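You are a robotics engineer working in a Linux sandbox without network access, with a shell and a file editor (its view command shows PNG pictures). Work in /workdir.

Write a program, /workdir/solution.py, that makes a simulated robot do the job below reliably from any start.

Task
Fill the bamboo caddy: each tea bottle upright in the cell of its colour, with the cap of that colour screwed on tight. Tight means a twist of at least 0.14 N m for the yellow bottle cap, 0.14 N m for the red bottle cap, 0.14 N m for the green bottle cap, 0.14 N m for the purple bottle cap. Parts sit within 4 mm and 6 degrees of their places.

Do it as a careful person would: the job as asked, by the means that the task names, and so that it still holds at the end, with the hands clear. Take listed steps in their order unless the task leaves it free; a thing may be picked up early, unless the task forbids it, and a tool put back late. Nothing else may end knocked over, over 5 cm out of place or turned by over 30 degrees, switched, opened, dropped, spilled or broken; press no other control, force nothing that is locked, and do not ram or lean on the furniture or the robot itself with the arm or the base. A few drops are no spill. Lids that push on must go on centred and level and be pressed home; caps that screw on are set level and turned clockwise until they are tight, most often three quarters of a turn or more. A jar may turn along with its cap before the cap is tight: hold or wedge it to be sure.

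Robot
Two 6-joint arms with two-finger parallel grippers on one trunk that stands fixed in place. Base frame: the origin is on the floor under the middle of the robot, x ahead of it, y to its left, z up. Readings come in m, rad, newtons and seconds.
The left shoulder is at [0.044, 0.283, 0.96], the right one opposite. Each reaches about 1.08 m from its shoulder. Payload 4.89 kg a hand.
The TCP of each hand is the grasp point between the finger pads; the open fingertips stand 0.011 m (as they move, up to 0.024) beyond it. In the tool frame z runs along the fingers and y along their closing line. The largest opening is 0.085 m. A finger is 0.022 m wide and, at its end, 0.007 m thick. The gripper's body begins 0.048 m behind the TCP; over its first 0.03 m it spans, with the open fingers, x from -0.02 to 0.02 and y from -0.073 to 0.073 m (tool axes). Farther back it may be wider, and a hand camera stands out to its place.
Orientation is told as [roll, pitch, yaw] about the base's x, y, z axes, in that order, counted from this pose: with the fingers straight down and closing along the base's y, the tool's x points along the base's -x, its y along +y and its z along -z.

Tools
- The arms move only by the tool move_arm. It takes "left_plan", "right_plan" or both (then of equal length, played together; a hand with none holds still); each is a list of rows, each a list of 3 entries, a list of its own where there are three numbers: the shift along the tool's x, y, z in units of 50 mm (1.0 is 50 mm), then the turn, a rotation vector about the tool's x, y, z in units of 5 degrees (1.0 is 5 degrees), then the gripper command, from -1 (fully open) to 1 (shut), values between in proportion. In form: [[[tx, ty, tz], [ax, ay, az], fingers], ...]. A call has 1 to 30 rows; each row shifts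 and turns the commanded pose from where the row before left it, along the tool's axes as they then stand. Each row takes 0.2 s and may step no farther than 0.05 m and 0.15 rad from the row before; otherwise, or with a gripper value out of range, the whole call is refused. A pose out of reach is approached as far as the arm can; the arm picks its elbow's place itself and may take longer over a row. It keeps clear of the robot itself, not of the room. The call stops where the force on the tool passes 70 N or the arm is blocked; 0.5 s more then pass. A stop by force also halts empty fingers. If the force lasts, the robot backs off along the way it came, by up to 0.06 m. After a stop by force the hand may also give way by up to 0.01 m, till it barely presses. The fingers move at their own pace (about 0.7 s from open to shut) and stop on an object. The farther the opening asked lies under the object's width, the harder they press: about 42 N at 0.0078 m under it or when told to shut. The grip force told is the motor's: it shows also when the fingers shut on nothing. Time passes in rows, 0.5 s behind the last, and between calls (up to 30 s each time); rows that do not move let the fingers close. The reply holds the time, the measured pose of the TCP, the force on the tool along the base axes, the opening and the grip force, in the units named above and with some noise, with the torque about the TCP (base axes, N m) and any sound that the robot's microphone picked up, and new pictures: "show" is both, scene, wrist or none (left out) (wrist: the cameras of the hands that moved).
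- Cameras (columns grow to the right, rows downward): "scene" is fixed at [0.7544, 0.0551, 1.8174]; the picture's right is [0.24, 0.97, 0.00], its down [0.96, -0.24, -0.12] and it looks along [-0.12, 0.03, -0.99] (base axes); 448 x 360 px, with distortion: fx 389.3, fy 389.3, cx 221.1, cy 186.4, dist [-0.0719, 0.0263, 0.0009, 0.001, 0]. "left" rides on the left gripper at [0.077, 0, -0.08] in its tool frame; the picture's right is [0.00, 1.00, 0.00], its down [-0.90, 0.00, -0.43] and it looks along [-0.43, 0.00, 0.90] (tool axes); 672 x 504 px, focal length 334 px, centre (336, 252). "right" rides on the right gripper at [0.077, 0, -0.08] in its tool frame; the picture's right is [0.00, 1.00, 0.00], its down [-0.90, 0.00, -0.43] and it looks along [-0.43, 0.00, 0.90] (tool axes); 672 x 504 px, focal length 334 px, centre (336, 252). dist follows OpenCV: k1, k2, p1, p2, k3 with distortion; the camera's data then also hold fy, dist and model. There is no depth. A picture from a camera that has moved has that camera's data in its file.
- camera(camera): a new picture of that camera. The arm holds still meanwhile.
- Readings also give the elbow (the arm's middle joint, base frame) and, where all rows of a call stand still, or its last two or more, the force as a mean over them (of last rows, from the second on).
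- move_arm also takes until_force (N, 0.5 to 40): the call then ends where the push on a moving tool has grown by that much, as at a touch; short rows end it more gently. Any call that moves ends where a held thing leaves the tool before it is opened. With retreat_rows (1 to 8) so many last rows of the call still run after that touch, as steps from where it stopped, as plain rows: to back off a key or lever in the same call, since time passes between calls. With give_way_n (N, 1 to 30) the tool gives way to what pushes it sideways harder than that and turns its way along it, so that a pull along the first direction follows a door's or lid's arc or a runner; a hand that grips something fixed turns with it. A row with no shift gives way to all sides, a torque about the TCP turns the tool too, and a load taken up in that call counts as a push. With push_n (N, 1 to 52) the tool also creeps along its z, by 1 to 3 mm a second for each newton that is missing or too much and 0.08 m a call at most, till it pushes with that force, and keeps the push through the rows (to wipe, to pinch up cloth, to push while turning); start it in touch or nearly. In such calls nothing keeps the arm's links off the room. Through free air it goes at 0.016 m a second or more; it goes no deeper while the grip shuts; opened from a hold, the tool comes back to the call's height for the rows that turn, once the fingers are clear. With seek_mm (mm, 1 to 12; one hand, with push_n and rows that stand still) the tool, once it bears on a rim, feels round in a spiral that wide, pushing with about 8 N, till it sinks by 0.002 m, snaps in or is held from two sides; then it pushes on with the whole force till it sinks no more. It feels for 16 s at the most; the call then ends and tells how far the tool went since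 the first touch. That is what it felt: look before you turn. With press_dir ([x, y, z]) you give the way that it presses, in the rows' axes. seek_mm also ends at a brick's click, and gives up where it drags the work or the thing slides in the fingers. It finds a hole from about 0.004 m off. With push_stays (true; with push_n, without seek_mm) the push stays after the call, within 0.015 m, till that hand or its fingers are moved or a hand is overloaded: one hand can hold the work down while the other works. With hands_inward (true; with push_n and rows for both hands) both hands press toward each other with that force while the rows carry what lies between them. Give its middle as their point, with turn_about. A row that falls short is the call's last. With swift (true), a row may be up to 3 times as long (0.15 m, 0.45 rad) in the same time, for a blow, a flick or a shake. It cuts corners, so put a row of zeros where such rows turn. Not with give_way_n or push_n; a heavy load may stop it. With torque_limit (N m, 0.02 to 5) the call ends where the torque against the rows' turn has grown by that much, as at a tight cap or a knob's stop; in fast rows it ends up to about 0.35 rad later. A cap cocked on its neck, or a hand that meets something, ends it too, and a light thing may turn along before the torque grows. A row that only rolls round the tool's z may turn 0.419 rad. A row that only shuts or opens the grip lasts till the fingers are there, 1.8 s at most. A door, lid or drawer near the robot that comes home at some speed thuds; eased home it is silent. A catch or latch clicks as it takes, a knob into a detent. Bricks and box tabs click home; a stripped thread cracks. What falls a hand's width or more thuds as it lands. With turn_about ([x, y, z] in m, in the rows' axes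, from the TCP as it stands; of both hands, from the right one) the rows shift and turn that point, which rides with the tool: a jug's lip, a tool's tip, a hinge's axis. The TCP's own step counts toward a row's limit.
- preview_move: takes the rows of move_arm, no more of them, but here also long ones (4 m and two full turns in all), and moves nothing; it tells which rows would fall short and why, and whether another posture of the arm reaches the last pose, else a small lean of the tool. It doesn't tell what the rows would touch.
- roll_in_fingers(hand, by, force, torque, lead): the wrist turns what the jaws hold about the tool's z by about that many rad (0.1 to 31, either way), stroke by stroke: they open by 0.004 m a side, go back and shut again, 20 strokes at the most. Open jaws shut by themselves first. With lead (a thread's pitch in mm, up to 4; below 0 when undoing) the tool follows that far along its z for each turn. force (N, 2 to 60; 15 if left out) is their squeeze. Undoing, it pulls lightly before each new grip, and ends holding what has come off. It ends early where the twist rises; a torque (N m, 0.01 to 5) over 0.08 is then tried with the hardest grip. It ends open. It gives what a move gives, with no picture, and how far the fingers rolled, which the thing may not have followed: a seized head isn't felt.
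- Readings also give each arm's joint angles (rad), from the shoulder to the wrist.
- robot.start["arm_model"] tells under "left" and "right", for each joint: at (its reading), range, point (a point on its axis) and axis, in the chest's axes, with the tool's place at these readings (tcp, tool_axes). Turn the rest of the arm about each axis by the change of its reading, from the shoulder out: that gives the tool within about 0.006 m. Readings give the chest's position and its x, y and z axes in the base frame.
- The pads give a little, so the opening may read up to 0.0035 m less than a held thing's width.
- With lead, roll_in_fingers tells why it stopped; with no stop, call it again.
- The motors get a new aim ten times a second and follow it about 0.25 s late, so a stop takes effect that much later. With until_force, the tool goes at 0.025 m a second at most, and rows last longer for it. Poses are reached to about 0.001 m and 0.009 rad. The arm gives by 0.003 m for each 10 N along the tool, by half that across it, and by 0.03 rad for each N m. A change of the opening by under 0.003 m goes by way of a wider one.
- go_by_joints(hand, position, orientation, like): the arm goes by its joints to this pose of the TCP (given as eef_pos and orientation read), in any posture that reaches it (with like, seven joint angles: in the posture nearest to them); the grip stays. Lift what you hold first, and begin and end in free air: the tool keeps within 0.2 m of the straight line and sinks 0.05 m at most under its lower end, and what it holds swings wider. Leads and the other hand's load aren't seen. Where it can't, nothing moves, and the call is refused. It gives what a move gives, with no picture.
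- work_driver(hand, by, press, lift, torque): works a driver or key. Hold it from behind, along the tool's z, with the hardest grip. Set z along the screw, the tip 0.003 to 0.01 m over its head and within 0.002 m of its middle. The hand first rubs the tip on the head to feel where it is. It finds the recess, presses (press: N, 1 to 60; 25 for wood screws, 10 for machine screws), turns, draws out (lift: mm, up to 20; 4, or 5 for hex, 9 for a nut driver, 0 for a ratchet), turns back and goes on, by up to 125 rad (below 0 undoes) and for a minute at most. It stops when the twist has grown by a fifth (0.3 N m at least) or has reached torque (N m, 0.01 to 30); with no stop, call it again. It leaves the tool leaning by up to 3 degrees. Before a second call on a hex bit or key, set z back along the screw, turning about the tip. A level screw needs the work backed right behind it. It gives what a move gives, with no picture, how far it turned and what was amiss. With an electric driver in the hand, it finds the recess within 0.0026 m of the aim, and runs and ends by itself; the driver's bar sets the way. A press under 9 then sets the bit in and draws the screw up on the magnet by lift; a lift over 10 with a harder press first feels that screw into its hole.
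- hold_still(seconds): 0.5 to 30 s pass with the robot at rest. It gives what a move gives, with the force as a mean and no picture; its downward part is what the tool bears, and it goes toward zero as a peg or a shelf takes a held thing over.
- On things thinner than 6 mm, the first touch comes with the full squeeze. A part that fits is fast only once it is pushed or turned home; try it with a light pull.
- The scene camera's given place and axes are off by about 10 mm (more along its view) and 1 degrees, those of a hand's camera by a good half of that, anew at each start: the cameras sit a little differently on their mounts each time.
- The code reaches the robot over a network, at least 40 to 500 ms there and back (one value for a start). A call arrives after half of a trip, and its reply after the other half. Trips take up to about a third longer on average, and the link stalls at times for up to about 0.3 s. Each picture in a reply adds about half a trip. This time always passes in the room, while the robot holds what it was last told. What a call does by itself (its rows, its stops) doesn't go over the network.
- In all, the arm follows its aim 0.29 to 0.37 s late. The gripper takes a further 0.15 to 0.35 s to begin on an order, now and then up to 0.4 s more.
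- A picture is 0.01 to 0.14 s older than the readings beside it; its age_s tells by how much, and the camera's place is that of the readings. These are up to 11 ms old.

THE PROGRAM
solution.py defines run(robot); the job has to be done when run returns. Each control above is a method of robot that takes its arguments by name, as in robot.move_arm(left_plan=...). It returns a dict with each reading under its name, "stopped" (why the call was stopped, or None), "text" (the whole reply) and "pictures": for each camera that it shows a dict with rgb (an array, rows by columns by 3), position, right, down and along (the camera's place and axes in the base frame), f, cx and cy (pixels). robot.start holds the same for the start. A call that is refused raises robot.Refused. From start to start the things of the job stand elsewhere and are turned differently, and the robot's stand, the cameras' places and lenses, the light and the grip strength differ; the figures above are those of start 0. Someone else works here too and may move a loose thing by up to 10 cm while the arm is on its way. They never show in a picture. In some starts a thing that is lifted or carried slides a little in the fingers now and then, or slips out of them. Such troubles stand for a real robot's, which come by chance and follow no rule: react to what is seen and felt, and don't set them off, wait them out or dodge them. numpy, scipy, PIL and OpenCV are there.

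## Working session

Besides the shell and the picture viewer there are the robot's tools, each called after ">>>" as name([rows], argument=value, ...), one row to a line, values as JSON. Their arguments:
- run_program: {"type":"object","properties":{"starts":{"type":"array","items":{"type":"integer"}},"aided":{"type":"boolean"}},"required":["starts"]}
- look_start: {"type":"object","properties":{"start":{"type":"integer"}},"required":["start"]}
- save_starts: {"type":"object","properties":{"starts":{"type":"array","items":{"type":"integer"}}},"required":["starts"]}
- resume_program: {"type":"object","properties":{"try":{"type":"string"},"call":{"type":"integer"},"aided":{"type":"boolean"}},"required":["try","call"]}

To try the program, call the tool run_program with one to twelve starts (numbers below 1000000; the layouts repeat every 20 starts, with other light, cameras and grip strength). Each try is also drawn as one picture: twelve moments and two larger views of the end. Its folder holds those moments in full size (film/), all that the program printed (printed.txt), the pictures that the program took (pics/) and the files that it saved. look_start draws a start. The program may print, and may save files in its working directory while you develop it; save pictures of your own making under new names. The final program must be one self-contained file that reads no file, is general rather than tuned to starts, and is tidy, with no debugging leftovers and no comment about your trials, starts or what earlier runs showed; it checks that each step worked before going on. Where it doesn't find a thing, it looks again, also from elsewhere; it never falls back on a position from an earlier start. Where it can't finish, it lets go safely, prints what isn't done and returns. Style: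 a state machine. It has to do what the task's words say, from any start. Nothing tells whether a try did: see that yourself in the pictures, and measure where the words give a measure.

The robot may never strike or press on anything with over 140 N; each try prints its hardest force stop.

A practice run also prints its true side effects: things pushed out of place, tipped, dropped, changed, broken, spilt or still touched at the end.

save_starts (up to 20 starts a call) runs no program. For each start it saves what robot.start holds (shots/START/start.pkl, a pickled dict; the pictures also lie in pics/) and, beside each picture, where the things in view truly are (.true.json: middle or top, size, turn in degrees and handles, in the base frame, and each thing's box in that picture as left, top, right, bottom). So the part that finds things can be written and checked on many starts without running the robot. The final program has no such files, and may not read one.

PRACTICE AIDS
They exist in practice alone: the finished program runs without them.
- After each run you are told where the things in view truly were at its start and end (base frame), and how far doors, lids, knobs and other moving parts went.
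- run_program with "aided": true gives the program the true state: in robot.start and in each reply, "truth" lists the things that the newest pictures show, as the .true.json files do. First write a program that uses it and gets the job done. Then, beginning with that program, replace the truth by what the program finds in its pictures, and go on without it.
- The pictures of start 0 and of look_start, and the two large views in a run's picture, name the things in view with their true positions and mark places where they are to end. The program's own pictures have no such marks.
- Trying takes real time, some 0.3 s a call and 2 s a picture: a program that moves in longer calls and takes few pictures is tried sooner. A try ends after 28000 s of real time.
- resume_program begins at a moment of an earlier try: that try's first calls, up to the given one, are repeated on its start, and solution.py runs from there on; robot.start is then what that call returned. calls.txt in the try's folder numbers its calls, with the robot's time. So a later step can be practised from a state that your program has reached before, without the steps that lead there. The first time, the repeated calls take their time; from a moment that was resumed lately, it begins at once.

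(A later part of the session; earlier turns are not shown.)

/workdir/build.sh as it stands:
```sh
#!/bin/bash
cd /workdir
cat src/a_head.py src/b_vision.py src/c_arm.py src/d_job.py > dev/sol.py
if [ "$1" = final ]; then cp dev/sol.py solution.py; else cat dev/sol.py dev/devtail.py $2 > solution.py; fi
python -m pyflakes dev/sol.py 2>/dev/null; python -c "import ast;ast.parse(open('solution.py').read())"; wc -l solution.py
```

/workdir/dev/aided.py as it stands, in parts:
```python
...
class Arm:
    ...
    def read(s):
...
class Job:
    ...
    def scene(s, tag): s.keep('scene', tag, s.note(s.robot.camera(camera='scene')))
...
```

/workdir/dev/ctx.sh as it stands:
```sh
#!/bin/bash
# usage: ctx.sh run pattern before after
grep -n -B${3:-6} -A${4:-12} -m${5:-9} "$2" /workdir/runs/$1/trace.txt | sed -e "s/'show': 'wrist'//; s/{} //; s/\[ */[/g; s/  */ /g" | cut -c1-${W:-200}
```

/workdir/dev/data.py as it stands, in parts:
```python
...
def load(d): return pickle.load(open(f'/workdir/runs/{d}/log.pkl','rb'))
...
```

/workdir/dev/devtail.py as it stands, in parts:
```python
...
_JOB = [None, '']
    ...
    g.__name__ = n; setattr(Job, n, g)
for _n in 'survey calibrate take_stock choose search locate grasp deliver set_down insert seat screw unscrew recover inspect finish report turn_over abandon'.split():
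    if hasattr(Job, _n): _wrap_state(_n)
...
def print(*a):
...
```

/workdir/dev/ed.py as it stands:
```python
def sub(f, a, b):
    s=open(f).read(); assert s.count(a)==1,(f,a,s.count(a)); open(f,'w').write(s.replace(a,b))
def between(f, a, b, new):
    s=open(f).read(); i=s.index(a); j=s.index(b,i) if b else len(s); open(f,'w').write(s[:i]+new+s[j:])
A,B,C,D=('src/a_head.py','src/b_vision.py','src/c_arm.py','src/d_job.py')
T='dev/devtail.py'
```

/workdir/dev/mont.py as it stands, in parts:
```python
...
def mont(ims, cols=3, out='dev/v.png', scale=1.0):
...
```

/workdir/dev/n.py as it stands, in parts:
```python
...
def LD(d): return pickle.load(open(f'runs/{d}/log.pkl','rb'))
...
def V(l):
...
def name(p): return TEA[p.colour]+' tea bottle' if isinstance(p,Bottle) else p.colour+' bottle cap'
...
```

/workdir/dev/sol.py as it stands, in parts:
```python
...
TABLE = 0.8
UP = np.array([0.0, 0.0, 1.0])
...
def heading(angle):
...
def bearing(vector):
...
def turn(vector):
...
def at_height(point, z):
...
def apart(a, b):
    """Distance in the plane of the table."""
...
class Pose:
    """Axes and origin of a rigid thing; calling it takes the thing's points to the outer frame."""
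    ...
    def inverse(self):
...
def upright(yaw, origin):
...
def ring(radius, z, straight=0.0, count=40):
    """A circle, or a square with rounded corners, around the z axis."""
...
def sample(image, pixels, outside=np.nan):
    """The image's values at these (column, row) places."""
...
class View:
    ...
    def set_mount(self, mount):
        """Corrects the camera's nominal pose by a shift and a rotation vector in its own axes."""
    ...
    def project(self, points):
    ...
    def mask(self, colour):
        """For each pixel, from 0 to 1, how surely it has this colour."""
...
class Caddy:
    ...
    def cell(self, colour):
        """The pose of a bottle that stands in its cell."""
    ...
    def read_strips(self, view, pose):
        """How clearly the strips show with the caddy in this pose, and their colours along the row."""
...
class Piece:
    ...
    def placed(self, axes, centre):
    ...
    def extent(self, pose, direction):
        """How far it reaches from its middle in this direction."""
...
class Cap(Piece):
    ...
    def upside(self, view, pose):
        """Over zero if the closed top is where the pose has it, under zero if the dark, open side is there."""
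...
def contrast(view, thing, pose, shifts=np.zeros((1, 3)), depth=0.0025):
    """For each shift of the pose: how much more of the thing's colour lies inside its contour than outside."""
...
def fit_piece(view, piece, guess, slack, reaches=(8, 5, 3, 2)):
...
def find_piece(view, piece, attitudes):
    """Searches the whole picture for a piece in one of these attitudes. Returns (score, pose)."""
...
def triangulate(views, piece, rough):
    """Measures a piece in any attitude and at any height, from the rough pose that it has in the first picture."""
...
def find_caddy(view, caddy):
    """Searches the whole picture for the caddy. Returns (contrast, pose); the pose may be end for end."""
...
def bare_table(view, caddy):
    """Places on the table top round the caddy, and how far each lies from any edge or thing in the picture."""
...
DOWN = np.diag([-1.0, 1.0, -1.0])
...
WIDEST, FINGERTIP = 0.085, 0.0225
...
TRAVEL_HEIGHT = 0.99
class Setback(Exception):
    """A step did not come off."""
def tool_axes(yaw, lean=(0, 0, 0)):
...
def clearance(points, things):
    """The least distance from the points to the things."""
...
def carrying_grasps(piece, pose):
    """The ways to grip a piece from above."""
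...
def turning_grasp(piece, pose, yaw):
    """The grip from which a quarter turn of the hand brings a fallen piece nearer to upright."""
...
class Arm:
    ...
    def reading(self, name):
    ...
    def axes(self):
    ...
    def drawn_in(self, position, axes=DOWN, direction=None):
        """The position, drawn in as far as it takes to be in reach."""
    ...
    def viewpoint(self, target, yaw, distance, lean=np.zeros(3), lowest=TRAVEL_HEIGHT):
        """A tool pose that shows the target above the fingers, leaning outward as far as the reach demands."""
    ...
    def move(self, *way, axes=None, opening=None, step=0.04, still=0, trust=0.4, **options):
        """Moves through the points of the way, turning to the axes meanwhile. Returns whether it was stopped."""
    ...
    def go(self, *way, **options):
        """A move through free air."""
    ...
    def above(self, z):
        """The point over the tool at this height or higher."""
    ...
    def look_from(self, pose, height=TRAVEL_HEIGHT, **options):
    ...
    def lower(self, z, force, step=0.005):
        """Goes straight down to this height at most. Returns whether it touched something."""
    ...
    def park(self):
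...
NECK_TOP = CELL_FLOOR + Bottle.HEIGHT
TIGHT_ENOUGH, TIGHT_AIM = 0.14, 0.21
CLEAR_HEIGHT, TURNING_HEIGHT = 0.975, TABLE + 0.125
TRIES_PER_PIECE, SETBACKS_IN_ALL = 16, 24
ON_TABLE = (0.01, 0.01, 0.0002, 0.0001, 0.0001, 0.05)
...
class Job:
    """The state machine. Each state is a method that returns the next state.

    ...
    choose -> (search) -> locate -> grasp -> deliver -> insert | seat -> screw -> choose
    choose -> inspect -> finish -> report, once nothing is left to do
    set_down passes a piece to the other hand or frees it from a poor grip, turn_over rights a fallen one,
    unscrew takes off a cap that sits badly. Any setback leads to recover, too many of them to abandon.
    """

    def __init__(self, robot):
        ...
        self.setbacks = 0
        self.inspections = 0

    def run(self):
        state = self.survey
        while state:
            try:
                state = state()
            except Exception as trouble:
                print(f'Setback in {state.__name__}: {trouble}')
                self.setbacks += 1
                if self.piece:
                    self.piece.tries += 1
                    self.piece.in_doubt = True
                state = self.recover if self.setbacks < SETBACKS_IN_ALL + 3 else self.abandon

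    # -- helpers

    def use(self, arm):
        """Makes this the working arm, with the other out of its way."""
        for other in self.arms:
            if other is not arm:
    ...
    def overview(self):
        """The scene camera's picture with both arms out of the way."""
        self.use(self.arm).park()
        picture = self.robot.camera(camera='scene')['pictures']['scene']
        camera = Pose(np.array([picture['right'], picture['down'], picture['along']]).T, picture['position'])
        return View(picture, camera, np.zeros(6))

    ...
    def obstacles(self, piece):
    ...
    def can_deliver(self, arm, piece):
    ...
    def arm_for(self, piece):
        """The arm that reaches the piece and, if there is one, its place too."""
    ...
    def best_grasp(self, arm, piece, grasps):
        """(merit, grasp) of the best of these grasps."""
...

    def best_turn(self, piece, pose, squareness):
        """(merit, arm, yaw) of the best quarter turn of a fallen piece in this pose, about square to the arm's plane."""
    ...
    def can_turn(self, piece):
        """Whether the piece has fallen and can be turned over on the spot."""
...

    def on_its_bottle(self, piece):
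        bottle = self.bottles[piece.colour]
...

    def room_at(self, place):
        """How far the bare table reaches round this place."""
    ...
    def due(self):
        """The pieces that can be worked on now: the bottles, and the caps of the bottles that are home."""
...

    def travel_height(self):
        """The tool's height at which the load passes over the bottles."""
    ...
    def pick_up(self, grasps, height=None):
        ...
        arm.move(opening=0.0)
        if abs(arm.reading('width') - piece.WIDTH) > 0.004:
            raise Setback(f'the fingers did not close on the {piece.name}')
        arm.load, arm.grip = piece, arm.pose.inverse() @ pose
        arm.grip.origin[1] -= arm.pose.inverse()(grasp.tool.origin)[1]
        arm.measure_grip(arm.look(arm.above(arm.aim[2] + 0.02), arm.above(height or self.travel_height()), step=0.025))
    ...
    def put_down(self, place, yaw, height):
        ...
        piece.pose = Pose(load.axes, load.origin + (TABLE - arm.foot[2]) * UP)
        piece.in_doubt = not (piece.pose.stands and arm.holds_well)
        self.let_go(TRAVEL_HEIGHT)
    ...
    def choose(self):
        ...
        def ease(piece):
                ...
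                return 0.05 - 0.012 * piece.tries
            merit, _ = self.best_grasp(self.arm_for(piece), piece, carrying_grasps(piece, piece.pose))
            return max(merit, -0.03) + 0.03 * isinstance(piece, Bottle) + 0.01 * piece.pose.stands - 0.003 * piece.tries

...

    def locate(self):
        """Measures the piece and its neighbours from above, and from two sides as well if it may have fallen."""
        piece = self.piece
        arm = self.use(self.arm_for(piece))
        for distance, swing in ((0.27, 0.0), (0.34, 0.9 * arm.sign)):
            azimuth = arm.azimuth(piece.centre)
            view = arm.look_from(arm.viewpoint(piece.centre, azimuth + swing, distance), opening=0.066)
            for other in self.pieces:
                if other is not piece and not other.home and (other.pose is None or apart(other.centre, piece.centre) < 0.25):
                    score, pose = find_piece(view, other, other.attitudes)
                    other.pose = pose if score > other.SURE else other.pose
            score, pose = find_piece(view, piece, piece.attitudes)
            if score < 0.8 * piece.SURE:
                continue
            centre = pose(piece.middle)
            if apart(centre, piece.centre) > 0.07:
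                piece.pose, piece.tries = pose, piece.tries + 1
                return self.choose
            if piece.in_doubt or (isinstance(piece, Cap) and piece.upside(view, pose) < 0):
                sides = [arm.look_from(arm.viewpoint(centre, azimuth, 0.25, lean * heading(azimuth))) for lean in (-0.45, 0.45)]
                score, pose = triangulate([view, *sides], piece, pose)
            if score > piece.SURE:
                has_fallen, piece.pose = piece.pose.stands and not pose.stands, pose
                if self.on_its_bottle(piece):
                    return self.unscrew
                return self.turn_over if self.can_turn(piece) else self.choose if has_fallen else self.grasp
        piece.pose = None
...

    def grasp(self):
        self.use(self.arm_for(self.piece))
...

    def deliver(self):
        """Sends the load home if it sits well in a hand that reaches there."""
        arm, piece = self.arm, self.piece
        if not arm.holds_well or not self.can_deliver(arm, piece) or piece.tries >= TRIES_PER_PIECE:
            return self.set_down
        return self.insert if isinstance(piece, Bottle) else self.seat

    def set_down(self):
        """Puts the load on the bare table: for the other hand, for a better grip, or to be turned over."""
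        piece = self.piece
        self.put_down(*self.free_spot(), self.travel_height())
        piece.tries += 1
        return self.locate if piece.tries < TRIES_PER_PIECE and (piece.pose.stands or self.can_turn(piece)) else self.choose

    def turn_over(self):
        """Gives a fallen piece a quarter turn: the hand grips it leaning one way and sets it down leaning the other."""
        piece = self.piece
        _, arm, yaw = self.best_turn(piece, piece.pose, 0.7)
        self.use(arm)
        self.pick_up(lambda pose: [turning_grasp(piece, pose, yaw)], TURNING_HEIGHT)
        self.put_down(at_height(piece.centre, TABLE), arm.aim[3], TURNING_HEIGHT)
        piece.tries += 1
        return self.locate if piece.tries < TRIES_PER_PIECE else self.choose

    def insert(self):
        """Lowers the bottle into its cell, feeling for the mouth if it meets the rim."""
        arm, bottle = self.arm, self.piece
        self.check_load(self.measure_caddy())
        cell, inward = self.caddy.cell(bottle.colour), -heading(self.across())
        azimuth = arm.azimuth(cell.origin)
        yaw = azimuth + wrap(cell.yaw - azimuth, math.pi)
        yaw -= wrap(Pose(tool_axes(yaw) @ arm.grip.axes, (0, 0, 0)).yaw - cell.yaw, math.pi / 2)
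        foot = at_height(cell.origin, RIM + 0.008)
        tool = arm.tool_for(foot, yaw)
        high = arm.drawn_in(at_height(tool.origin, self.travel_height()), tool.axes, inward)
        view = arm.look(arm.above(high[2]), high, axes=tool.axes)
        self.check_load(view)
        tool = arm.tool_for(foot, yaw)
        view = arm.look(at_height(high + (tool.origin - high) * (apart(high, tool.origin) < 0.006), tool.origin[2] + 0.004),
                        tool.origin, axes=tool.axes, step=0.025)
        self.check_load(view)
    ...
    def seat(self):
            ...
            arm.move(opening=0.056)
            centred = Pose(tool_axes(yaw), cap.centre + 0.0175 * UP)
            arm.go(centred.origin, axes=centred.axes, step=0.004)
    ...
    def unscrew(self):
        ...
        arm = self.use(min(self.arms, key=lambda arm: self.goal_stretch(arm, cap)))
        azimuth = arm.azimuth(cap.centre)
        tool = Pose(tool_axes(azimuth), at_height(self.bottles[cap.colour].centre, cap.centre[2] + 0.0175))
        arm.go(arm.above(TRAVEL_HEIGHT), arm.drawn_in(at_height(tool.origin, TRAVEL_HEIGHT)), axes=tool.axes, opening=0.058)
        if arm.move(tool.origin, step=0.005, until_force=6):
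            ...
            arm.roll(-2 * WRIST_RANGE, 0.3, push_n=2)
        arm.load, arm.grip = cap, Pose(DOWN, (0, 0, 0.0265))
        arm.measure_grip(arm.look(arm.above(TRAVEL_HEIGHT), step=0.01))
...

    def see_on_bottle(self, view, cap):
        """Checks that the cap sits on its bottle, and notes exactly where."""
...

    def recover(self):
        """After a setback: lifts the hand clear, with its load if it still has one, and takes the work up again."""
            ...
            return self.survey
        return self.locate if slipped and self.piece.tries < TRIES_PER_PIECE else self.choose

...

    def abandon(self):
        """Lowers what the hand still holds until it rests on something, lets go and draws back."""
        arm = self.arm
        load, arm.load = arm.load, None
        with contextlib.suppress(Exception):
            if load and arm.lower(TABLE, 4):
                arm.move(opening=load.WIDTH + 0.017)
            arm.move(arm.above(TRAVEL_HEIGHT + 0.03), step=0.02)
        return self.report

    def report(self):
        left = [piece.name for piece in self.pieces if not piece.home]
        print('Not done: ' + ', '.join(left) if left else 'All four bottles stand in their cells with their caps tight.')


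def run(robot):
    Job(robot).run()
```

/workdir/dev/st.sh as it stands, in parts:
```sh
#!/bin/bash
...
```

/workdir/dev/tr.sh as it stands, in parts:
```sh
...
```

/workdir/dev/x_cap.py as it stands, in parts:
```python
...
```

```bash
cd /workdir && PYTHONPATH=dev:$PYTHONPATH python - <<'E'
from ed import *
sub(D,"TRIES_PER_PIECE, SETBACKS_IN_ALL = 16, 24","TRIES_PER_PIECE, SETBACKS_IN_ALL, STEPS_IN_ALL = 16, 24, 300")
between(D,"    def run(self):","    # -- helpers",'''    def run(self):
        state = self.survey
        for step in itertools.count():
            try:
                state = state()
            except Exception as trouble:
                print(f'Setback in {state.__name__}: {trouble}')
                self.setbacks += 1
                if self.piece:
                    self.piece.tries += 1
                    self.piece.in_doubt = True
                state = self.recover
            if state is None:
                return
            if step > STEPS_IN_ALL or self.setbacks > SETBACKS_IN_ALL + 2:
                state = self.abandon

''')
between(D,"    def abandon(self):","def run(robot)",'''    def abandon(self):
        """Lowers what the hand still holds until it rests on something, lets go and draws back."""
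        arm = self.arm
        load, arm.load = arm.load, None
        with contextlib.suppress(Exception):
            if load and arm.lower(TABLE, 4):
                arm.move(opening=load.WIDTH + 0.017)
            arm.move(arm.above(TRAVEL_HEIGHT + 0.03), step=0.02)
        self.report()

    def report(self):
        left = [piece.name for piece in self.pieces if not piece.home]
        print('Not done: ' + ', '.join(left) if left else 'All four bottles stand in their cells with their caps tight.')


''')
sub(D,'''        self.use(self.arm).park()
        return self.report
''','''        self.use(self.arm).park()
        self.report()
''')
sub(D,"    choose -> inspect -> finish -> report, once nothing is left to do\n","    choose -> inspect -> finish, once nothing is left to do\n")
sub(D,'''turn_over rights a fallen one,
    unscrew takes off a cap that sits badly. Any setback leads to recover, too many of them to abandon.''','''turn_over rights a fallen one, drag
    draws it out of a corner, and unscrew takes off a cap that sits badly. Any setback leads to recover, too many
    of them to abandon.''')
between(D,"    def on_its_bottle(self, piece):","    def room_at(self",'')
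between(D,"    def see_on_bottle(self, view, cap):","    def recover(self):",'')
sub(D,'''    def travel_height(self):''','''    def covers_neck(self, view, piece):
        """Whether the piece is a cap and lies over the neck of its bottle."""
        bottle = self.bottles[piece.colour]
        if not bottle.home:
            return False
        top = np.vstack([ring(radius, CAP_SEAT + Cap.HEIGHT, count=12) for radius in (0.005, 0.01, 0.015)])
        return sample(view.mask(piece.colour), view.project(bottle.pose(top)), 0).mean() > 0.6

    def see_on_bottle(self, view, cap):
        """Checks that the cap sits on its bottle, and notes exactly where."""
        seat = self.bottles[cap.colour].pose @ upright(0, CAP_SEAT * UP)
        score, pose = fit_piece(view, cap, seat, (0.002, 0.002, 0.003, 0.01, 0.01, 0.01))
        cap.pose = pose if score > 0.4 else seat
        return self.covers_neck(view, cap) and np.linalg.norm(cap.pose.origin - seat.origin) < 0.005

    def resume(self):
        """The next state after the piece has left the hand short of its place."""
        return self.locate if self.piece in self.due() else self.choose

    def travel_height(self):''')
sub(D,"TIGHT_ENOUGH, TIGHT_AIM =","CAP_SEAT, CAP_GRIP = 0.114, 0.0265\nTIGHT_ENOUGH, TIGHT_AIM =")
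between(D,"    def locate(self):","    def grasp(self):",'''    def locate(self):
        """Measures the piece and its neighbours from above, and from two sides as well if it may have fallen."""
        piece = self.piece
        arm = self.use(self.arm_for(piece))
        for distance, swing in ((0.27, 0.0), (0.34, 0.9 * arm.sign)):
            azimuth = arm.azimuth(piece.centre)
            view = arm.look_from(arm.viewpoint(piece.centre, azimuth + swing, distance), opening=0.066)
            self.see_neighbours(view)
            if apart(piece.centre, self.caddy.cell(piece.colour).origin) < 0.06 and self.covers_neck(view, piece):
                return self.unscrew
            score, pose = find_piece(view, piece, piece.attitudes)
            if score < 0.8 * piece.SURE:
                continue
            centre = pose(piece.middle)
            if apart(centre, piece.centre) > 0.07:
                piece.pose, piece.tries = pose, piece.tries + 1
                return self.choose
            if piece.in_doubt or (isinstance(piece, Cap) and piece.upside(view, pose) < 0):
                sides = [arm.look_from(arm.viewpoint(centre, azimuth, 0.25, lean * heading(azimuth))) for lean in (-0.45, 0.45)]
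                score, pose = triangulate([view, *sides], piece, pose)
            if score > piece.SURE:
                return self.approach(pose)
        piece.pose = None
        raise Setback(f'the {piece.name} is not where it was')

''')
sub(D,'''    def resume(self):''','''    def see_neighbours(self, view):
        """Finds those of the pieces round the present one anew that are not where they were thought to be."""
        for other in self.pieces:
            if other is self.piece or other.home:
                continue
            if other.pose is None or (apart(other.centre, self.piece.centre) < 0.25 and contrast(view, other, other.pose) < 0.7):
                score, pose = find_piece(view, other, other.attitudes)
                other.pose = pose if score > other.SURE else other.pose

    def approach(self, pose):
        """The next state for the piece, now found in this pose. One that has just fallen waits if it is hard to turn."""
        piece = self.piece
        stood, piece.pose = piece.pose.stands, pose
        piece.in_doubt |= not pose.stands
        if self.can_turn(piece):
            return self.turn_over
        if stood and not pose.stands:
            piece.tries += 1
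            return self.choose
        hemmed_in = not pose.stands and self.grip_merit(piece, pose) < -0.003
        return self.drag if hemmed_in and self.best_drag(piece)[0] > 0 else self.grasp

    def resume(self):''')
sub(D,'''    def best_turn(self, piece, pose, squareness):''','''    def grip_merit(self, piece, pose):
        return self.best_grasp(self.arm_for(piece), piece, carrying_grasps(piece, pose))[0]

    def best_drag(self, piece):
        """(gain, shift, tool pose) of the best way to draw a piece over the bare table with the shut fingers on its top."""
        arm, pose, others = self.arm_for(piece), piece.pose, self.obstacles(piece)
        top = piece.centre + (piece.extent(pose, UP) + 0.002) * UP
        leanings = [tool_axes(k * math.pi / 4 + bearing(pose.axes[:, 2])) @ turn((0, pitch, 0)) for k in range(8) for pitch in (0, 0.3)]
        tools = [Pose(axes, top - FINGERTIP * axes[:, 2]) for axes in leanings]
        options, now = [(-1.0, None, None)], self.grip_merit(piece, pose)
        for shift in [0.025 * heading(k * math.pi / 8) for k in range(16)]:
            moved = Pose(pose.axes, pose.origin + shift)
            room = min(clearance(moved(piece.BODY), others), self.room_at(moved(piece.middle)) - 0.015)
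            merit, tool = max(((self.merit(arm, piece, 0.0, t, Pose(t.axes, t.origin + shift)) + 0.01 * (-1 - t.axes[2, 2]), t)
                               for t in tools), key=first)
            if room > 0 and merit > -0.003:
                options.append((self.grip_merit(piece, moved) - now + 0.1 * min(room, 0.02), shift, tool))
        return max(options, key=first)

    def best_turn(self, piece, pose, squareness):''')
sub(D,'''            merit, _ = self.best_grasp(self.arm_for(piece), piece, carrying_grasps(piece, piece.pose))
            return max(merit, -0.03) + 0.03''','''            merit = max(self.grip_merit(piece, piece.pose), -0.03)
            return merit + 0.03''')
sub(D,'''        if abs(arm.reading('width') - piece.WIDTH) > 0.004:
            raise Setback(f'the fingers did not close on the {piece.name}')
        arm.load, arm.grip = piece''','''        if not -0.004 < arm.reading('width') - piece.WIDTH < (0.004 if pose.tilt < 0.1 else 0.014):
            raise Setback(f'the fingers did not close on the {piece.name}')
        arm.load, arm.grip = piece''')
between(D,"    def deliver(self):","    def insert(self):",'''    def deliver(self):
        """Sends the load home if it sits well in a hand that reaches there, and has not failed to fit time and again."""
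        arm, piece = self.arm, self.piece
        self.deliveries += 1
        if not (arm.holds_well and self.can_deliver(arm, piece) and piece in self.due() and self.deliveries <= 3):
            return self.set_down
        return self.insert if isinstance(piece, Bottle) else self.seat

    def set_down(self):
        """Puts the load on the bare table: for the other hand, for a better grip, or to be turned over."""
        piece = self.piece
        self.put_down(*self.free_spot(), self.travel_height())
        piece.tries += 1
        return self.resume() if piece.pose.stands or self.can_turn(piece) else self.choose

    def turn_over(self):
        """Gives a fallen piece a quarter turn: the hand grips it leaning one way and sets it down leaning the other."""
        piece = self.piece
        _, arm, yaw = self.best_turn(piece, piece.pose, 0.7)
        self.use(arm)
        self.pick_up(lambda pose: [turning_grasp(piece, pose, yaw)], TURNING_HEIGHT)
        self.put_down(at_height(piece.centre, TABLE), arm.aim[3], TURNING_HEIGHT)
        piece.tries += 1
        return self.resume()

    def drag(self):
        """Presses the shut fingers on a fallen piece that leaves them no room, and draws it into the open."""
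        piece = self.piece
        arm = self.use(self.arm_for(piece))
        _, shift, tool = self.best_drag(piece)
        over = arm.drawn_in(at_height(tool.origin, TRAVEL_HEIGHT), tool.axes)
        arm.go(arm.above(TRAVEL_HEIGHT), over, axes=tool.axes, opening=0.0)
        if arm.move(tool.origin + 0.01 * UP, step=0.005, until_force=6) or not arm.lower(tool.origin[2] - 0.012, 6, 0.003):
            raise Setback(f'the fingers did not come to rest on the {piece.name}')
        arm.move(arm.aim[:3] + shift, step=0.003, push_n=15)
        arm.go(arm.above(TRAVEL_HEIGHT), step=0.02)
        piece.pose = Pose(piece.pose.axes, piece.pose.origin + shift)
        piece.tries += 1
        return self.resume()

''')
sub(D,"        self.inspections = 0\n","        self.deliveries = 0\n        self.inspections = 0\n")
sub(D,"        arm.load, arm.grip = piece, arm.pose.inverse() @ pose\n","        arm.load, arm.grip, self.deliveries = piece, arm.pose.inverse() @ pose, 0\n")
sub(D,"piece.in_doubt = not (piece.pose.stands and arm.holds_well)","piece.in_doubt = not (piece.pose.stands and arm.holds_well and self.deliveries <= 1)")
sub(D,'''        azimuth = arm.azimuth(cap.centre)
        tool = Pose(tool_axes(azimuth), at_height(self.bottles[cap.colour].centre, cap.centre[2] + 0.0175))
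''','''        grip = self.bottles[cap.colour].pose((0, 0, CAP_SEAT + 0.002 + CAP_GRIP))
        azimuth = arm.azimuth(grip)
        tool = Pose(tool_axes(azimuth), grip)
''')
sub(D,"arm.load, arm.grip = cap, Pose(DOWN, (0, 0, 0.0265))","arm.load, arm.grip, self.deliveries = cap, Pose(DOWN, CAP_GRIP * UP), 0")
sub(D,"cap.centre + 0.0175 * UP)","cap.pose.origin + CAP_GRIP * UP)")
sub(D,"return self.locate if slipped and self.piece.tries < TRIES_PER_PIECE else self.choose","return self.resume() if slipped else self.choose")
sub(T,"turn_over abandon","turn_over abandon drag")
E
./build.sh dev; grep -n "TEST DROP" -B3 runs/016_start111/trace.txt | head -12 | cut -c1-60; head -3 runs/016_start111/calls.txt | cut -c1-200; awk '{print $1,$2,$3,$4,$5,$6}' runs/016_start111/calls.txt | sed -n 28,46p
```

```text
1599 solution.py
58-      grip True [ 0.0001 -0.0003  0.0901] [-0.3 -0.2  0. 
59-  69.7 l n5 {} [0.652, 0.3594, 1.0001] [0.249, 0.178, 1.5
60-  71.9 l n4 {} [0.6519, 0.3595, 1.0] [0.247, 0.176, 1.576
61:Setback in grasp: TEST DROP
--
84-  98.0 l n12 {} [0.6144, 0.0029, 1.001] [-0.19, 0.461, 1.
85-  99.8 l n5 {} [0.6145, 0.0034, 0.9207] [-0.19, 0.461, 1.
86- 102.0 l n4 {} [0.6144, 0.0035, 0.9208] [-0.19, 0.461, 1.
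87:Setback in grasp: TEST DROP
--
292- 357.5 r n15 {} [0.6069, -0.093, 0.9905] [0.002, 0.003, 
293- 360.2 r n9 {} [0.608, -0.0936, 0.8828] [-0.002, 1.156, 
1 2.9 s move_arm
2 5.1 s move_arm
3 5.3 s camera
28 85.1 s move_arm  
29 89.0 s move_arm  
30 91.1 s move_arm  
31 93.8 s move_arm  
32 98.0 s move_arm  
33 99.8 s move_arm  
34 102.0 s move_arm  
35 103.1 s move_arm  
36 104.7 s move_arm  
37 109.5 s move_arm  
38 113.5 s move_arm  
39 114.7 s move_arm  
40 118.7 s move_arm  
41 120.8 s move_arm  
42 123.5 s move_arm  
43 126.5 s move_arm  
44 130.4 s move_arm  
45 132.6 s move_arm  
46 136.3 s move_arm  
```

```bash
cd /workdir && ./build.sh dev dev/x_cap.py
```

```text
1611 solution.py
```

>>> resume_program(try="016_start111", call=36, aided=true)

```text
start 111: the program ran to its end; ended at 896 s after 286 calls; force stops 0; side effects: none; picture: runs/017_start111/film.png
truly, at the start (base frame, m): bamboo bottle caddy middle [0.719, 0.042, 0.826], turned -96.0 degrees; chrysanthemum tea bottle middle [0.753, 0.278, 0.872], turned -83.0 degrees; hawthorn tea bottle middle [0.653, 0.359, 0.872], turned -91.0 degrees; mint tea bottle middle [0.677, 0.285, 0.872], turned -82.0 degrees; mulberry tea bottle middle [0.749, 0.364, 0.872], turned -91.0 degrees; yellow bottle cap middle [0.707, -0.165, 0.817], turned -89.0 degrees; red bottle cap middle [0.785, -0.239, 0.817], turned -89.0 degrees; green bottle cap middle [0.789, -0.172, 0.817], turned 129.0 degrees; purple bottle cap middle [0.709, -0.241, 0.817], turned -89.0 degrees; bottle board middle [0.703, 0.319, 0.805], turned -87.0 degrees; cap board middle [0.746, -0.202, 0.805], turned -89.0 degrees; kitchen scale tare button middle [0.864, -0.27, 0.819], slid to -0.0 (shut 0.0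, open 0.002)
truly, at the end (base frame, m): bamboo bottle caddy middle [0.719, 0.043, 0.826], turned -97.0 degrees; chrysanthemum tea bottle middle [0.731, 0.144, 0.874], turned 170.0 degrees; hawthorn tea bottle middle [0.723, 0.076, 0.874], turned 170.0 degrees; mint tea bottle middle [0.715, 0.009, 0.874], turned -99.0 degrees; mulberry tea bottle middle [0.637, 0.025, 0.824], turned 78.0 degrees; yellow bottle cap middle [0.731, 0.144, 0.933], turned 113.0 degrees; red bottle cap middle [0.723, 0.076, 0.933], turned -41.0 degrees; green bottle cap middle [0.715, 0.009, 0.933], turned 143.0 degrees; purple bottle cap middle [0.709, -0.241, 0.817], turned -89.0 degrees; bottle board middle [0.703, 0.319, 0.805], turned -87.0 degrees
truly, parts that move: kitchen scale tare button slides from 0 (shut) to 2 (open) mm: -0 at the start, -0 to -0 on the way, -0 at the end; kettle switch turns from 0 (shut) to 14 (open) degrees: 0 at the start, 0 to 0 on the way, 0 at the end
Not done: purple bottle, purple cap
```

```bash
cd /workdir; dev/st.sh 017_start111; W=190 dev/ctx.sh 017_start111 "== drag" 3 9 3 | grep -v picture
```

```text
41 purpleB: locate [51:!! purpleB is not where it was]
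57 yellowB: locate grasp insert
93 greenB: locate grasp insert
130 redB: locate grasp insert
163 yellowC: locate grasp seat screw [214:TEST TIGHT]
219 redC: locate grasp seat screw
270 greenC: locate grasp seat [301:TEST HALF]
306 purpleB: locate grasp [317:!! purpleB cannot be gripped where it is]
323 yellowC: locate unscrew seat screw
380 greenC: locate unscrew seat screw
434 purpleB: locate grasp [444:!! purpleB cannot be gripped where it is] locate grasp [460:!! purpleB cannot be gripped where it is] locate grasp [476:!! purpleB cannot be gripped where it is] locate grasp [492:!! purpleB cannot be gripped where it is] locate grasp [508:!! purpleB cannot be gripped where it is] locate grasp [524:!! purpleB cannot be gripped where it is] locate grasp [540:!! purpleB cannot be gripped where it is] locate grasp [556:!! purpleB cannot be gripped where it is] locate grasp [572:!! purpleB cannot be gripped where it is] locate grasp [588:!! purpleB cannot be gripped where it is] locate grasp [604:!! purpleB cannot be gripped where it is] locate grasp [620:!! purpleB cannot be gripped where it is] locate grasp [636:!! purpleB cannot be gripped where it is] locate grasp [652:!! purpleB cannot be gripped where it is]
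658 None: inspect finish report
```

```bash
cd /workdir && W=190 dev/tr.sh 017_start111 41 52 | grep -v "pic "; W=190 dev/tr.sh 017_start111 434 444; cat > dev/j.py <<'E'
from n import *
def job(d,i):
    """Job with the true state at picture i."""
    L=LD(d); l=L[i]
    class R: pass
    r=R(); r.start=dict(L[1]['r']); j=Job(r); c=j.caddy
    c.pose=Pose(*l['caddy']); j.scene=V(L[0])
    v=V(L[1]); c.order=c.read_strips(v,c.pose)[1]
    s,p=find_caddy(j.scene,c); j.scene.set_mount(np.r_[at_height(c.pose.origin-p.origin,0)@j.scene.nominal.axes,0,0,0]); j.bare=bare_table(j.scene,c)
    for p in j.pieces:
        t=l['all'][name(p)]; p.pose=p.placed(turn(math.radians(t['yaw'])*UP),np.array(t['centre']))
        p.home=p.colour in l['filled'] and (isinstance(p,Bottle) or t['centre'][2]>0.92)
    c.filled=l['filled']; return j,L
E
python - <<'E'
import sys; sys.path.insert(0,'dev')
from j import *
j,L=job('017_start111',70); p=j.bottles['purple']
k=[i for i,l in enumerate(L) if l['tag']=='locate' and l['piece']==name(p)][-3:]
mont([L[0]['pic']['rgb']]+[L[i]['pic']['rgb'] for i in k],2,scale=0.8)
s,pose=find_piece(V(L[k[0]]),p,p.FALLS); s,p.pose=triangulate([V(L[i]) for i in k],p,pose); pose=p.pose
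print(p.centre,pose.tilt,j.grip_merit(p,pose),j.best_drag(p))
arm=j.arm_for(p); others=j.obstacles(p); print(arm.side)
top=p.centre+(p.extent(pose,UP)+0.002)*UP
for k in range(0,16,2):
    shift=0.025*heading(k*math.pi/8); moved=Pose(pose.axes,pose.origin+shift)
    tools=[Pose(a,top-FINGERTIP*a[:,2]) for a in [tool_axes(k * math.pi / 4 + bearing(pose.axes[:, 2])) @ turn((0, pitch, 0)) for k in range(8) for pitch in (0, 0.3)]]
    print(k,round(clearance(moved(p.BODY),others),4),round(j.room_at(moved(p.middle)),3),round(max(j.merit(arm,p,0.0,t,Pose(t.axes,t.origin+shift)) for t in tools),4),round(j.grip_merit(p,moved),4))
E
```

```text
== locate purple bottle left
 153.3 l n14 [0.6628, 0.0123, 1.0565] [-0.002, 0.004, -0.412] F[-0.2, -0.1, -0.2] w 0.0663 
 find yellow cap 0.96 at [0.7075 -0.1663 0.8148] tilt 0.2 err [0.5 -1.3 -2.2] true tilt 0 yaw -89.0
 find green cap 0.42 at [0.7898 -0.1731 0.8152] tilt 0.1 err [0.8 -1.1 -1.8] true tilt 0 yaw 129.0
 find purple bottle 0.34 at [0.6379 0.03 0.8683] tilt 0.6 err [0.9 5. 44.3] true tilt 90 yaw 78.0
 156.6 l n9 [0.6501, 0.0302, 1.1262] [-0.003, 0.0, 0.494] F[-0.1, -0.6, 0.5] w 0.0663 
 find green cap 0.99 at [0.7898 -0.1719 0.815 ] tilt 0.1 err [0.8 0.1 -2. ] true tilt 0 yaw 129.0
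 find purple bottle 0.29 at [0.6372 0.0231 0.8697] tilt 3.2 err [0.2 -1.9 45.7] true tilt 90 yaw 78.0
!! SETBACK the purple bottle is not where it was
Setback in locate: the purple bottle is not where it was
== locate purple bottle left
 690.8 l n8 [0.6638, 0.0142, 1.01] [0.0, 0.002, -0.414] F[0.4, -0.1, -1.1] w 0.0658 
  (pic 69)
 find purple bottle 0.78 at [0.6379 0.025 0.8243] tilt 90.9 brg 78 err [0.9 -0. 0.3] true tilt 90 yaw 78.0
 695.0 l n8 [0.6952, 0.0799, 0.9889] [-0.447, -0.003, -0.409] F[-0.6, 0.2, -0.1] w 0.0658 
  (pic 70)
 698.2 l n11 [0.6376, -0.0535, 0.9896] [0.45, 0.002, -0.407] F[0.4, 0.7, 0.0] w 0.0658 
  (pic 71)
 tri purple bottle 0.82 at [0.6376 0.0254 0.8245] tilt 90.6 brg 78 err [0.6 0.4 0.5] true tilt 90 yaw 78.0
== grasp purple bottle left
!! SETBACK the purple bottle cannot be gripped where it is
[0.64 0.03 0.82] 1.5829280944333488 -0.009984147637706123 (-1.0, None, None)
left
0 -0.0066 0.004 0.0066 -0.0197
2 0.0026 0.004 0.0077 -0.0181
4 0.0209 0.004 0.0079 -0.005
6 0.0377 0.004 0.0079 0.0073
8 0.043 0.004 0.0079 0.0073
10 0.0338 0.004 0.0079 0.0051
12 0.0154 0.004 0.0079 -0.0007
14 -0.0014 0.004 0.0065 -0.0166
```

View /workdir/dev/v.png

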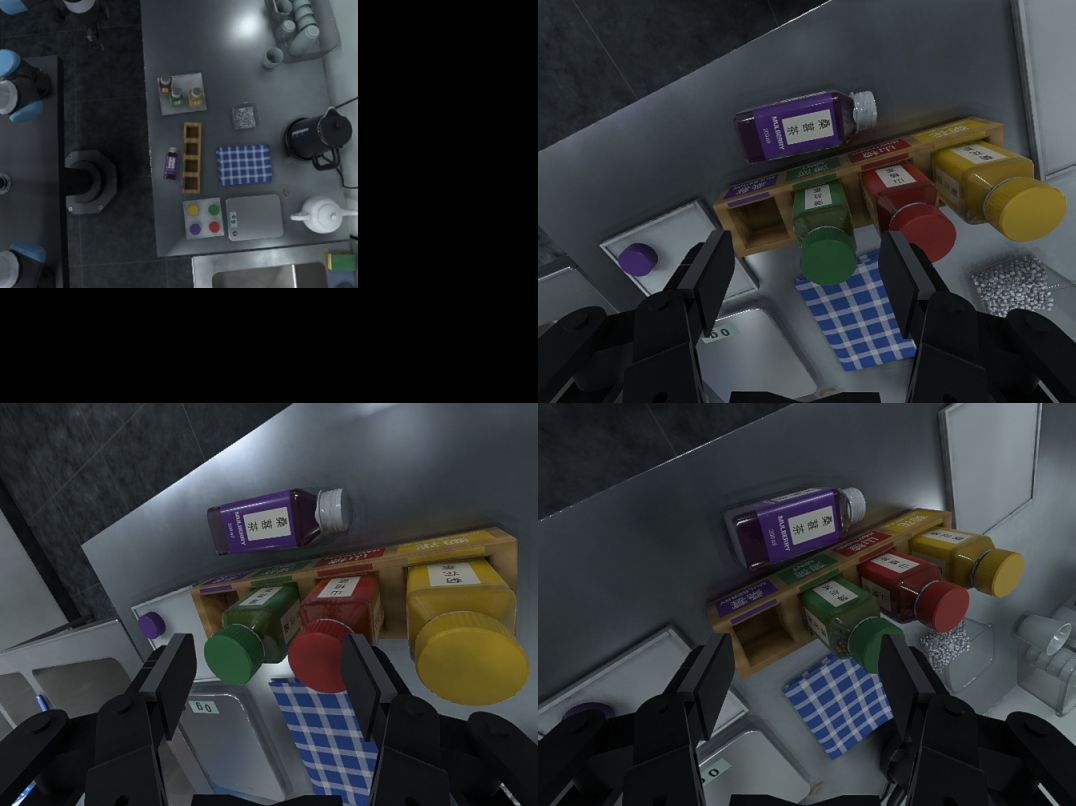

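```bash
cd /workdir && python - <<'E'
import sys; sys.path.insert(0,'dev')
from j import *
j,L=job('017_start111',70)
j0,L0=job('016_start111',20)
m={l['hand']:l['mount'] for l in L if l['hand']!='scene'}
pickle.dump(dict(mount=m,caddy=(j.caddy.pose.axes,j.caddy.pose.origin),order=j.caddy.order,bare=j0.bare,
  pieces=[(p.pose.axes,p.pose.origin,p.home) for p in j.pieces]),open('/workdir/dev/preset.pkl','wb'))
print([(p.name,p.home) for p in j.pieces], L[69]['r']['clock'])
j.bare=j0.bare; p=j.bottles['purple']; k=(69,70,71)
s,pose=find_piece(V(L[k[0]]),p,p.FALLS); s,p.pose=triangulate([V(L[i]) for i in k],p,pose)
g,sh,t=j.best_drag(p); print(g,sh,t.origin,t.axes[:,2])
import base64,zlib
blob=base64.b64encode(zlib.compress(open('/workdir/dev/preset.pkl','rb').read())).decode()
open('dev/x_preset.py','w').write(f'''
import base64 as _b, zlib as _z
_P = _pk.loads(_z.decompress(_b.b64decode({blob!r})))
def _survey(self):
    _JOB[:] = self, 'survey'
    self.caddy.pose, self.caddy.order, self.bare = Pose(*_P['caddy']), _P['order'], _P['bare']
    for a in self.arms: a.mount, a.calibrated = _P['mount'][a.side], True
    for p, (ax, o, h) in zip(self.pieces, _P['pieces']):
        p.pose, p.home, p.in_doubt = Pose(ax, o), h, not h
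    for b in self.bottles.values(): self.set_home(b, b.home)
    return self.choose
_survey.__name__ = 'survey'; Job.survey = _survey
''')
E
grep -n " 690.8\| 68[0-9]\.[0-9] " runs/017_start111/calls.txt; ./build.sh dev dev/x_preset.py
```

```text
[('yellow bottle', True), ('red bottle', True), ('green bottle', True), ('purple bottle', False), ('yellow cap', True), ('red cap', True), ('green cap', True), ('purple cap', False)] 690.8
0.018918202895991033 [-0.02 -0.01  0.  ] [0.64 0.03 0.87] [ 0.  0. -1.]
246:246 680.0 s move_arm
247:247 681.8 s move_arm
248:248 683.7 s move_arm
249:249 685.5 s move_arm
250:250 687.7 s move_arm
251:251 690.8 s move_arm
1611 solution.py
```

>>> resume_program(try="017_start111", call=250, aided=true)

```text
start 111: the program ran to its end; ended at 1574 s after 290 calls; force stops 0; side effects: bottle purple on the floor; picture: runs/018_start111/film.png
truly, at the start (base frame, m): bamboo bottle caddy middle [0.719, 0.042, 0.826], turned -96.0 degrees; chrysanthemum tea bottle middle [0.753, 0.278, 0.872], turned -83.0 degrees; hawthorn tea bottle middle [0.653, 0.359, 0.872], turned -91.0 degrees; mint tea bottle middle [0.677, 0.285, 0.872], turned -82.0 degrees; mulberry tea bottle middle [0.749, 0.364, 0.872], turned -91.0 degrees; yellow bottle cap middle [0.707, -0.165, 0.817], turned -89.0 degrees; red bottle cap middle [0.785, -0.239, 0.817], turned -89.0 degrees; green bottle cap middle [0.789, -0.172, 0.817], turned 129.0 degrees; purple bottle cap middle [0.709, -0.241, 0.817], turned -89.0 degrees; bottle board middle [0.703, 0.319, 0.805], turned -87.0 degrees; cap board middle [0.746, -0.202, 0.805], turned -89.0 degrees; kitchen scale tare button middle [0.864, -0.27, 0.819], slid to -0.0 (shut 0.0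, open 0.002)
truly, at the end (base frame, m): bamboo bottle caddy middle [0.719, 0.039, 0.826], turned -96.0 degrees; chrysanthemum tea bottle middle [0.731, 0.141, 0.874], turned 171.0 degrees; hawthorn tea bottle middle [0.723, 0.073, 0.874], turned 171.0 degrees; mint tea bottle middle [0.716, 0.006, 0.874], turned -99.0 degrees; mulberry tea bottle middle [0.402, 0.263, 0.024], turned -135.0 degrees; yellow bottle cap middle [0.731, 0.141, 0.933], turned -132.0 degrees; red bottle cap middle [0.723, 0.073, 0.932], turned 87.0 degrees; green bottle cap middle [0.716, 0.006, 0.932], turned -176.0 degrees; purple bottle cap middle [0.709, -0.241, 0.817], turned -89.0 degrees; bottle board middle [0.717, 0.295, 0.805], turned -89.0 degrees
truly, parts that move: kitchen scale tare button slides from 0 (shut) to 2 (open) mm: -0 at the start, -0 to -0 on the way, -0 at the end; kettle switch turns from 0 (shut) to 14 (open) degrees: 0 at the start, 0 to 0 on the way, 0 at the end; kettle lid turns from 0 (shut) to 82 (open) degrees: -0 at the start, -0 to -0 on the way, -0 at the end
Not done: purple bottle, purple cap
```

```bash
cd /workdir; d=$(ls runs | tail -1); dev/st.sh $d; W=190 dev/ctx.sh $d "== drag" 2 16 2 | grep -v picture
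```

```text
2 purpleB: locate locate drag locate grasp set_down locate turn_over [78:!! purpleB slipped out] locate turn_over locate grasp [129:!! purpleB slipped out] locate [141:!! purpleB is not where it was] search [170:!! purpleB was not found] search [197:!! purpleB was not found] search [226:!! purpleB was not found]
232 None: inspect
240 redC: locate
249 greenC: locate grasp seat screw
309 yellowC: locate
322 redC: locate
335 yellowC: locate grasp set_down locate turn_over locate turn_over locate grasp seat screw
481 redC: locate grasp set_down locate turn_over locate turn_over locate grasp seat screw
629 None: inspect finish report
21- tri purple bottle 0.82 at [0.6375 0.0255 0.8241] tilt 90.7 brg 78 err [0.5 0.5 0.1] true tilt 90 yaw 78.0
22:== drag purple bottle left
23- 698.1 l n7 [0.6371, 0.0258, 0.9892] [0.002, 0.0, -0.211] F [-0.2, 0.0, 0.7] M [0.0, 0.01, 0.04] w 0.0 
24- 703.3 l n22 {'until_force': 6} [0.6377, 0.0252, 0.8841] [0.002, 0.0, -0.211] F [-0.4, 0.5, 0.2] M [-0.02, -0.06, -0.03] w 0.0 
25- 705.5 l n8 {'until_force': 6} [0.6372, 0.0254, 0.8716] [0.002, 0.0, -0.211] F [-0.3, 0.6, 0.5] M [0.01, -0.03, -0.01] w 0.0 stopped in row 7 (left hand): the force on the tool changed by
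26- 708.1 l n9 {'push_n': 15} [0.6169, 0.016, 0.8717] [0.002, -0.005, -0.211] F [2.8, -0.2, 13.6] M [0.02, 0.06, -0.01] w 0.0 
27- 710.5 l n8 [0.6145, 0.0164, 0.9825] [0.0, 0.003, -0.211] F [0.5, 0.3, -0.2] M [-0.01, 0.01, 0.01] w 0.0 
28-== locate purple bottle left
29- 712.5 l n6 [0.6388, 0.0045, 1.0063] [-0.009, 0.002, -0.44] F [0.0, -0.3, 0.5] M [0.01, -0.01, 0.02] w 0.0665 
31- find purple bottle 0.81 at [0.6177 0.0154 0.8246] tilt 91.3 brg 78 err [0.7 -0.6 0.6] true tilt 90 yaw 79.0
32- 716.5 l n8 [0.6759, 0.0683, 0.9877] [-0.447, 0.0, -0.433] F [-0.1, -0.3, 0.4] M [0.02, 0.01, -0.03] w 0.0665 
34- 719.8 l n11 [0.6143, -0.0638, 0.989] [0.445, -0.004, -0.433] F [0.8, 0.9, -0.8] M [0.01, -0.01, 0.03] w 0.0665 
36- tri purple bottle 0.83 at [0.6178 0.0158 0.8243] tilt 90.7 brg 78 err [0.8 -0.2 0.3] true tilt 90 yaw 79.0
37-== grasp purple bottle left
38- 724.0 l n12 [0.6171, 0.0157, 0.9747] [-0.003, 0.0, -1.782] F [-0.2, 0.5, 0.8] M [-0.02, -0.01, -0.02] w 0.0665 
```

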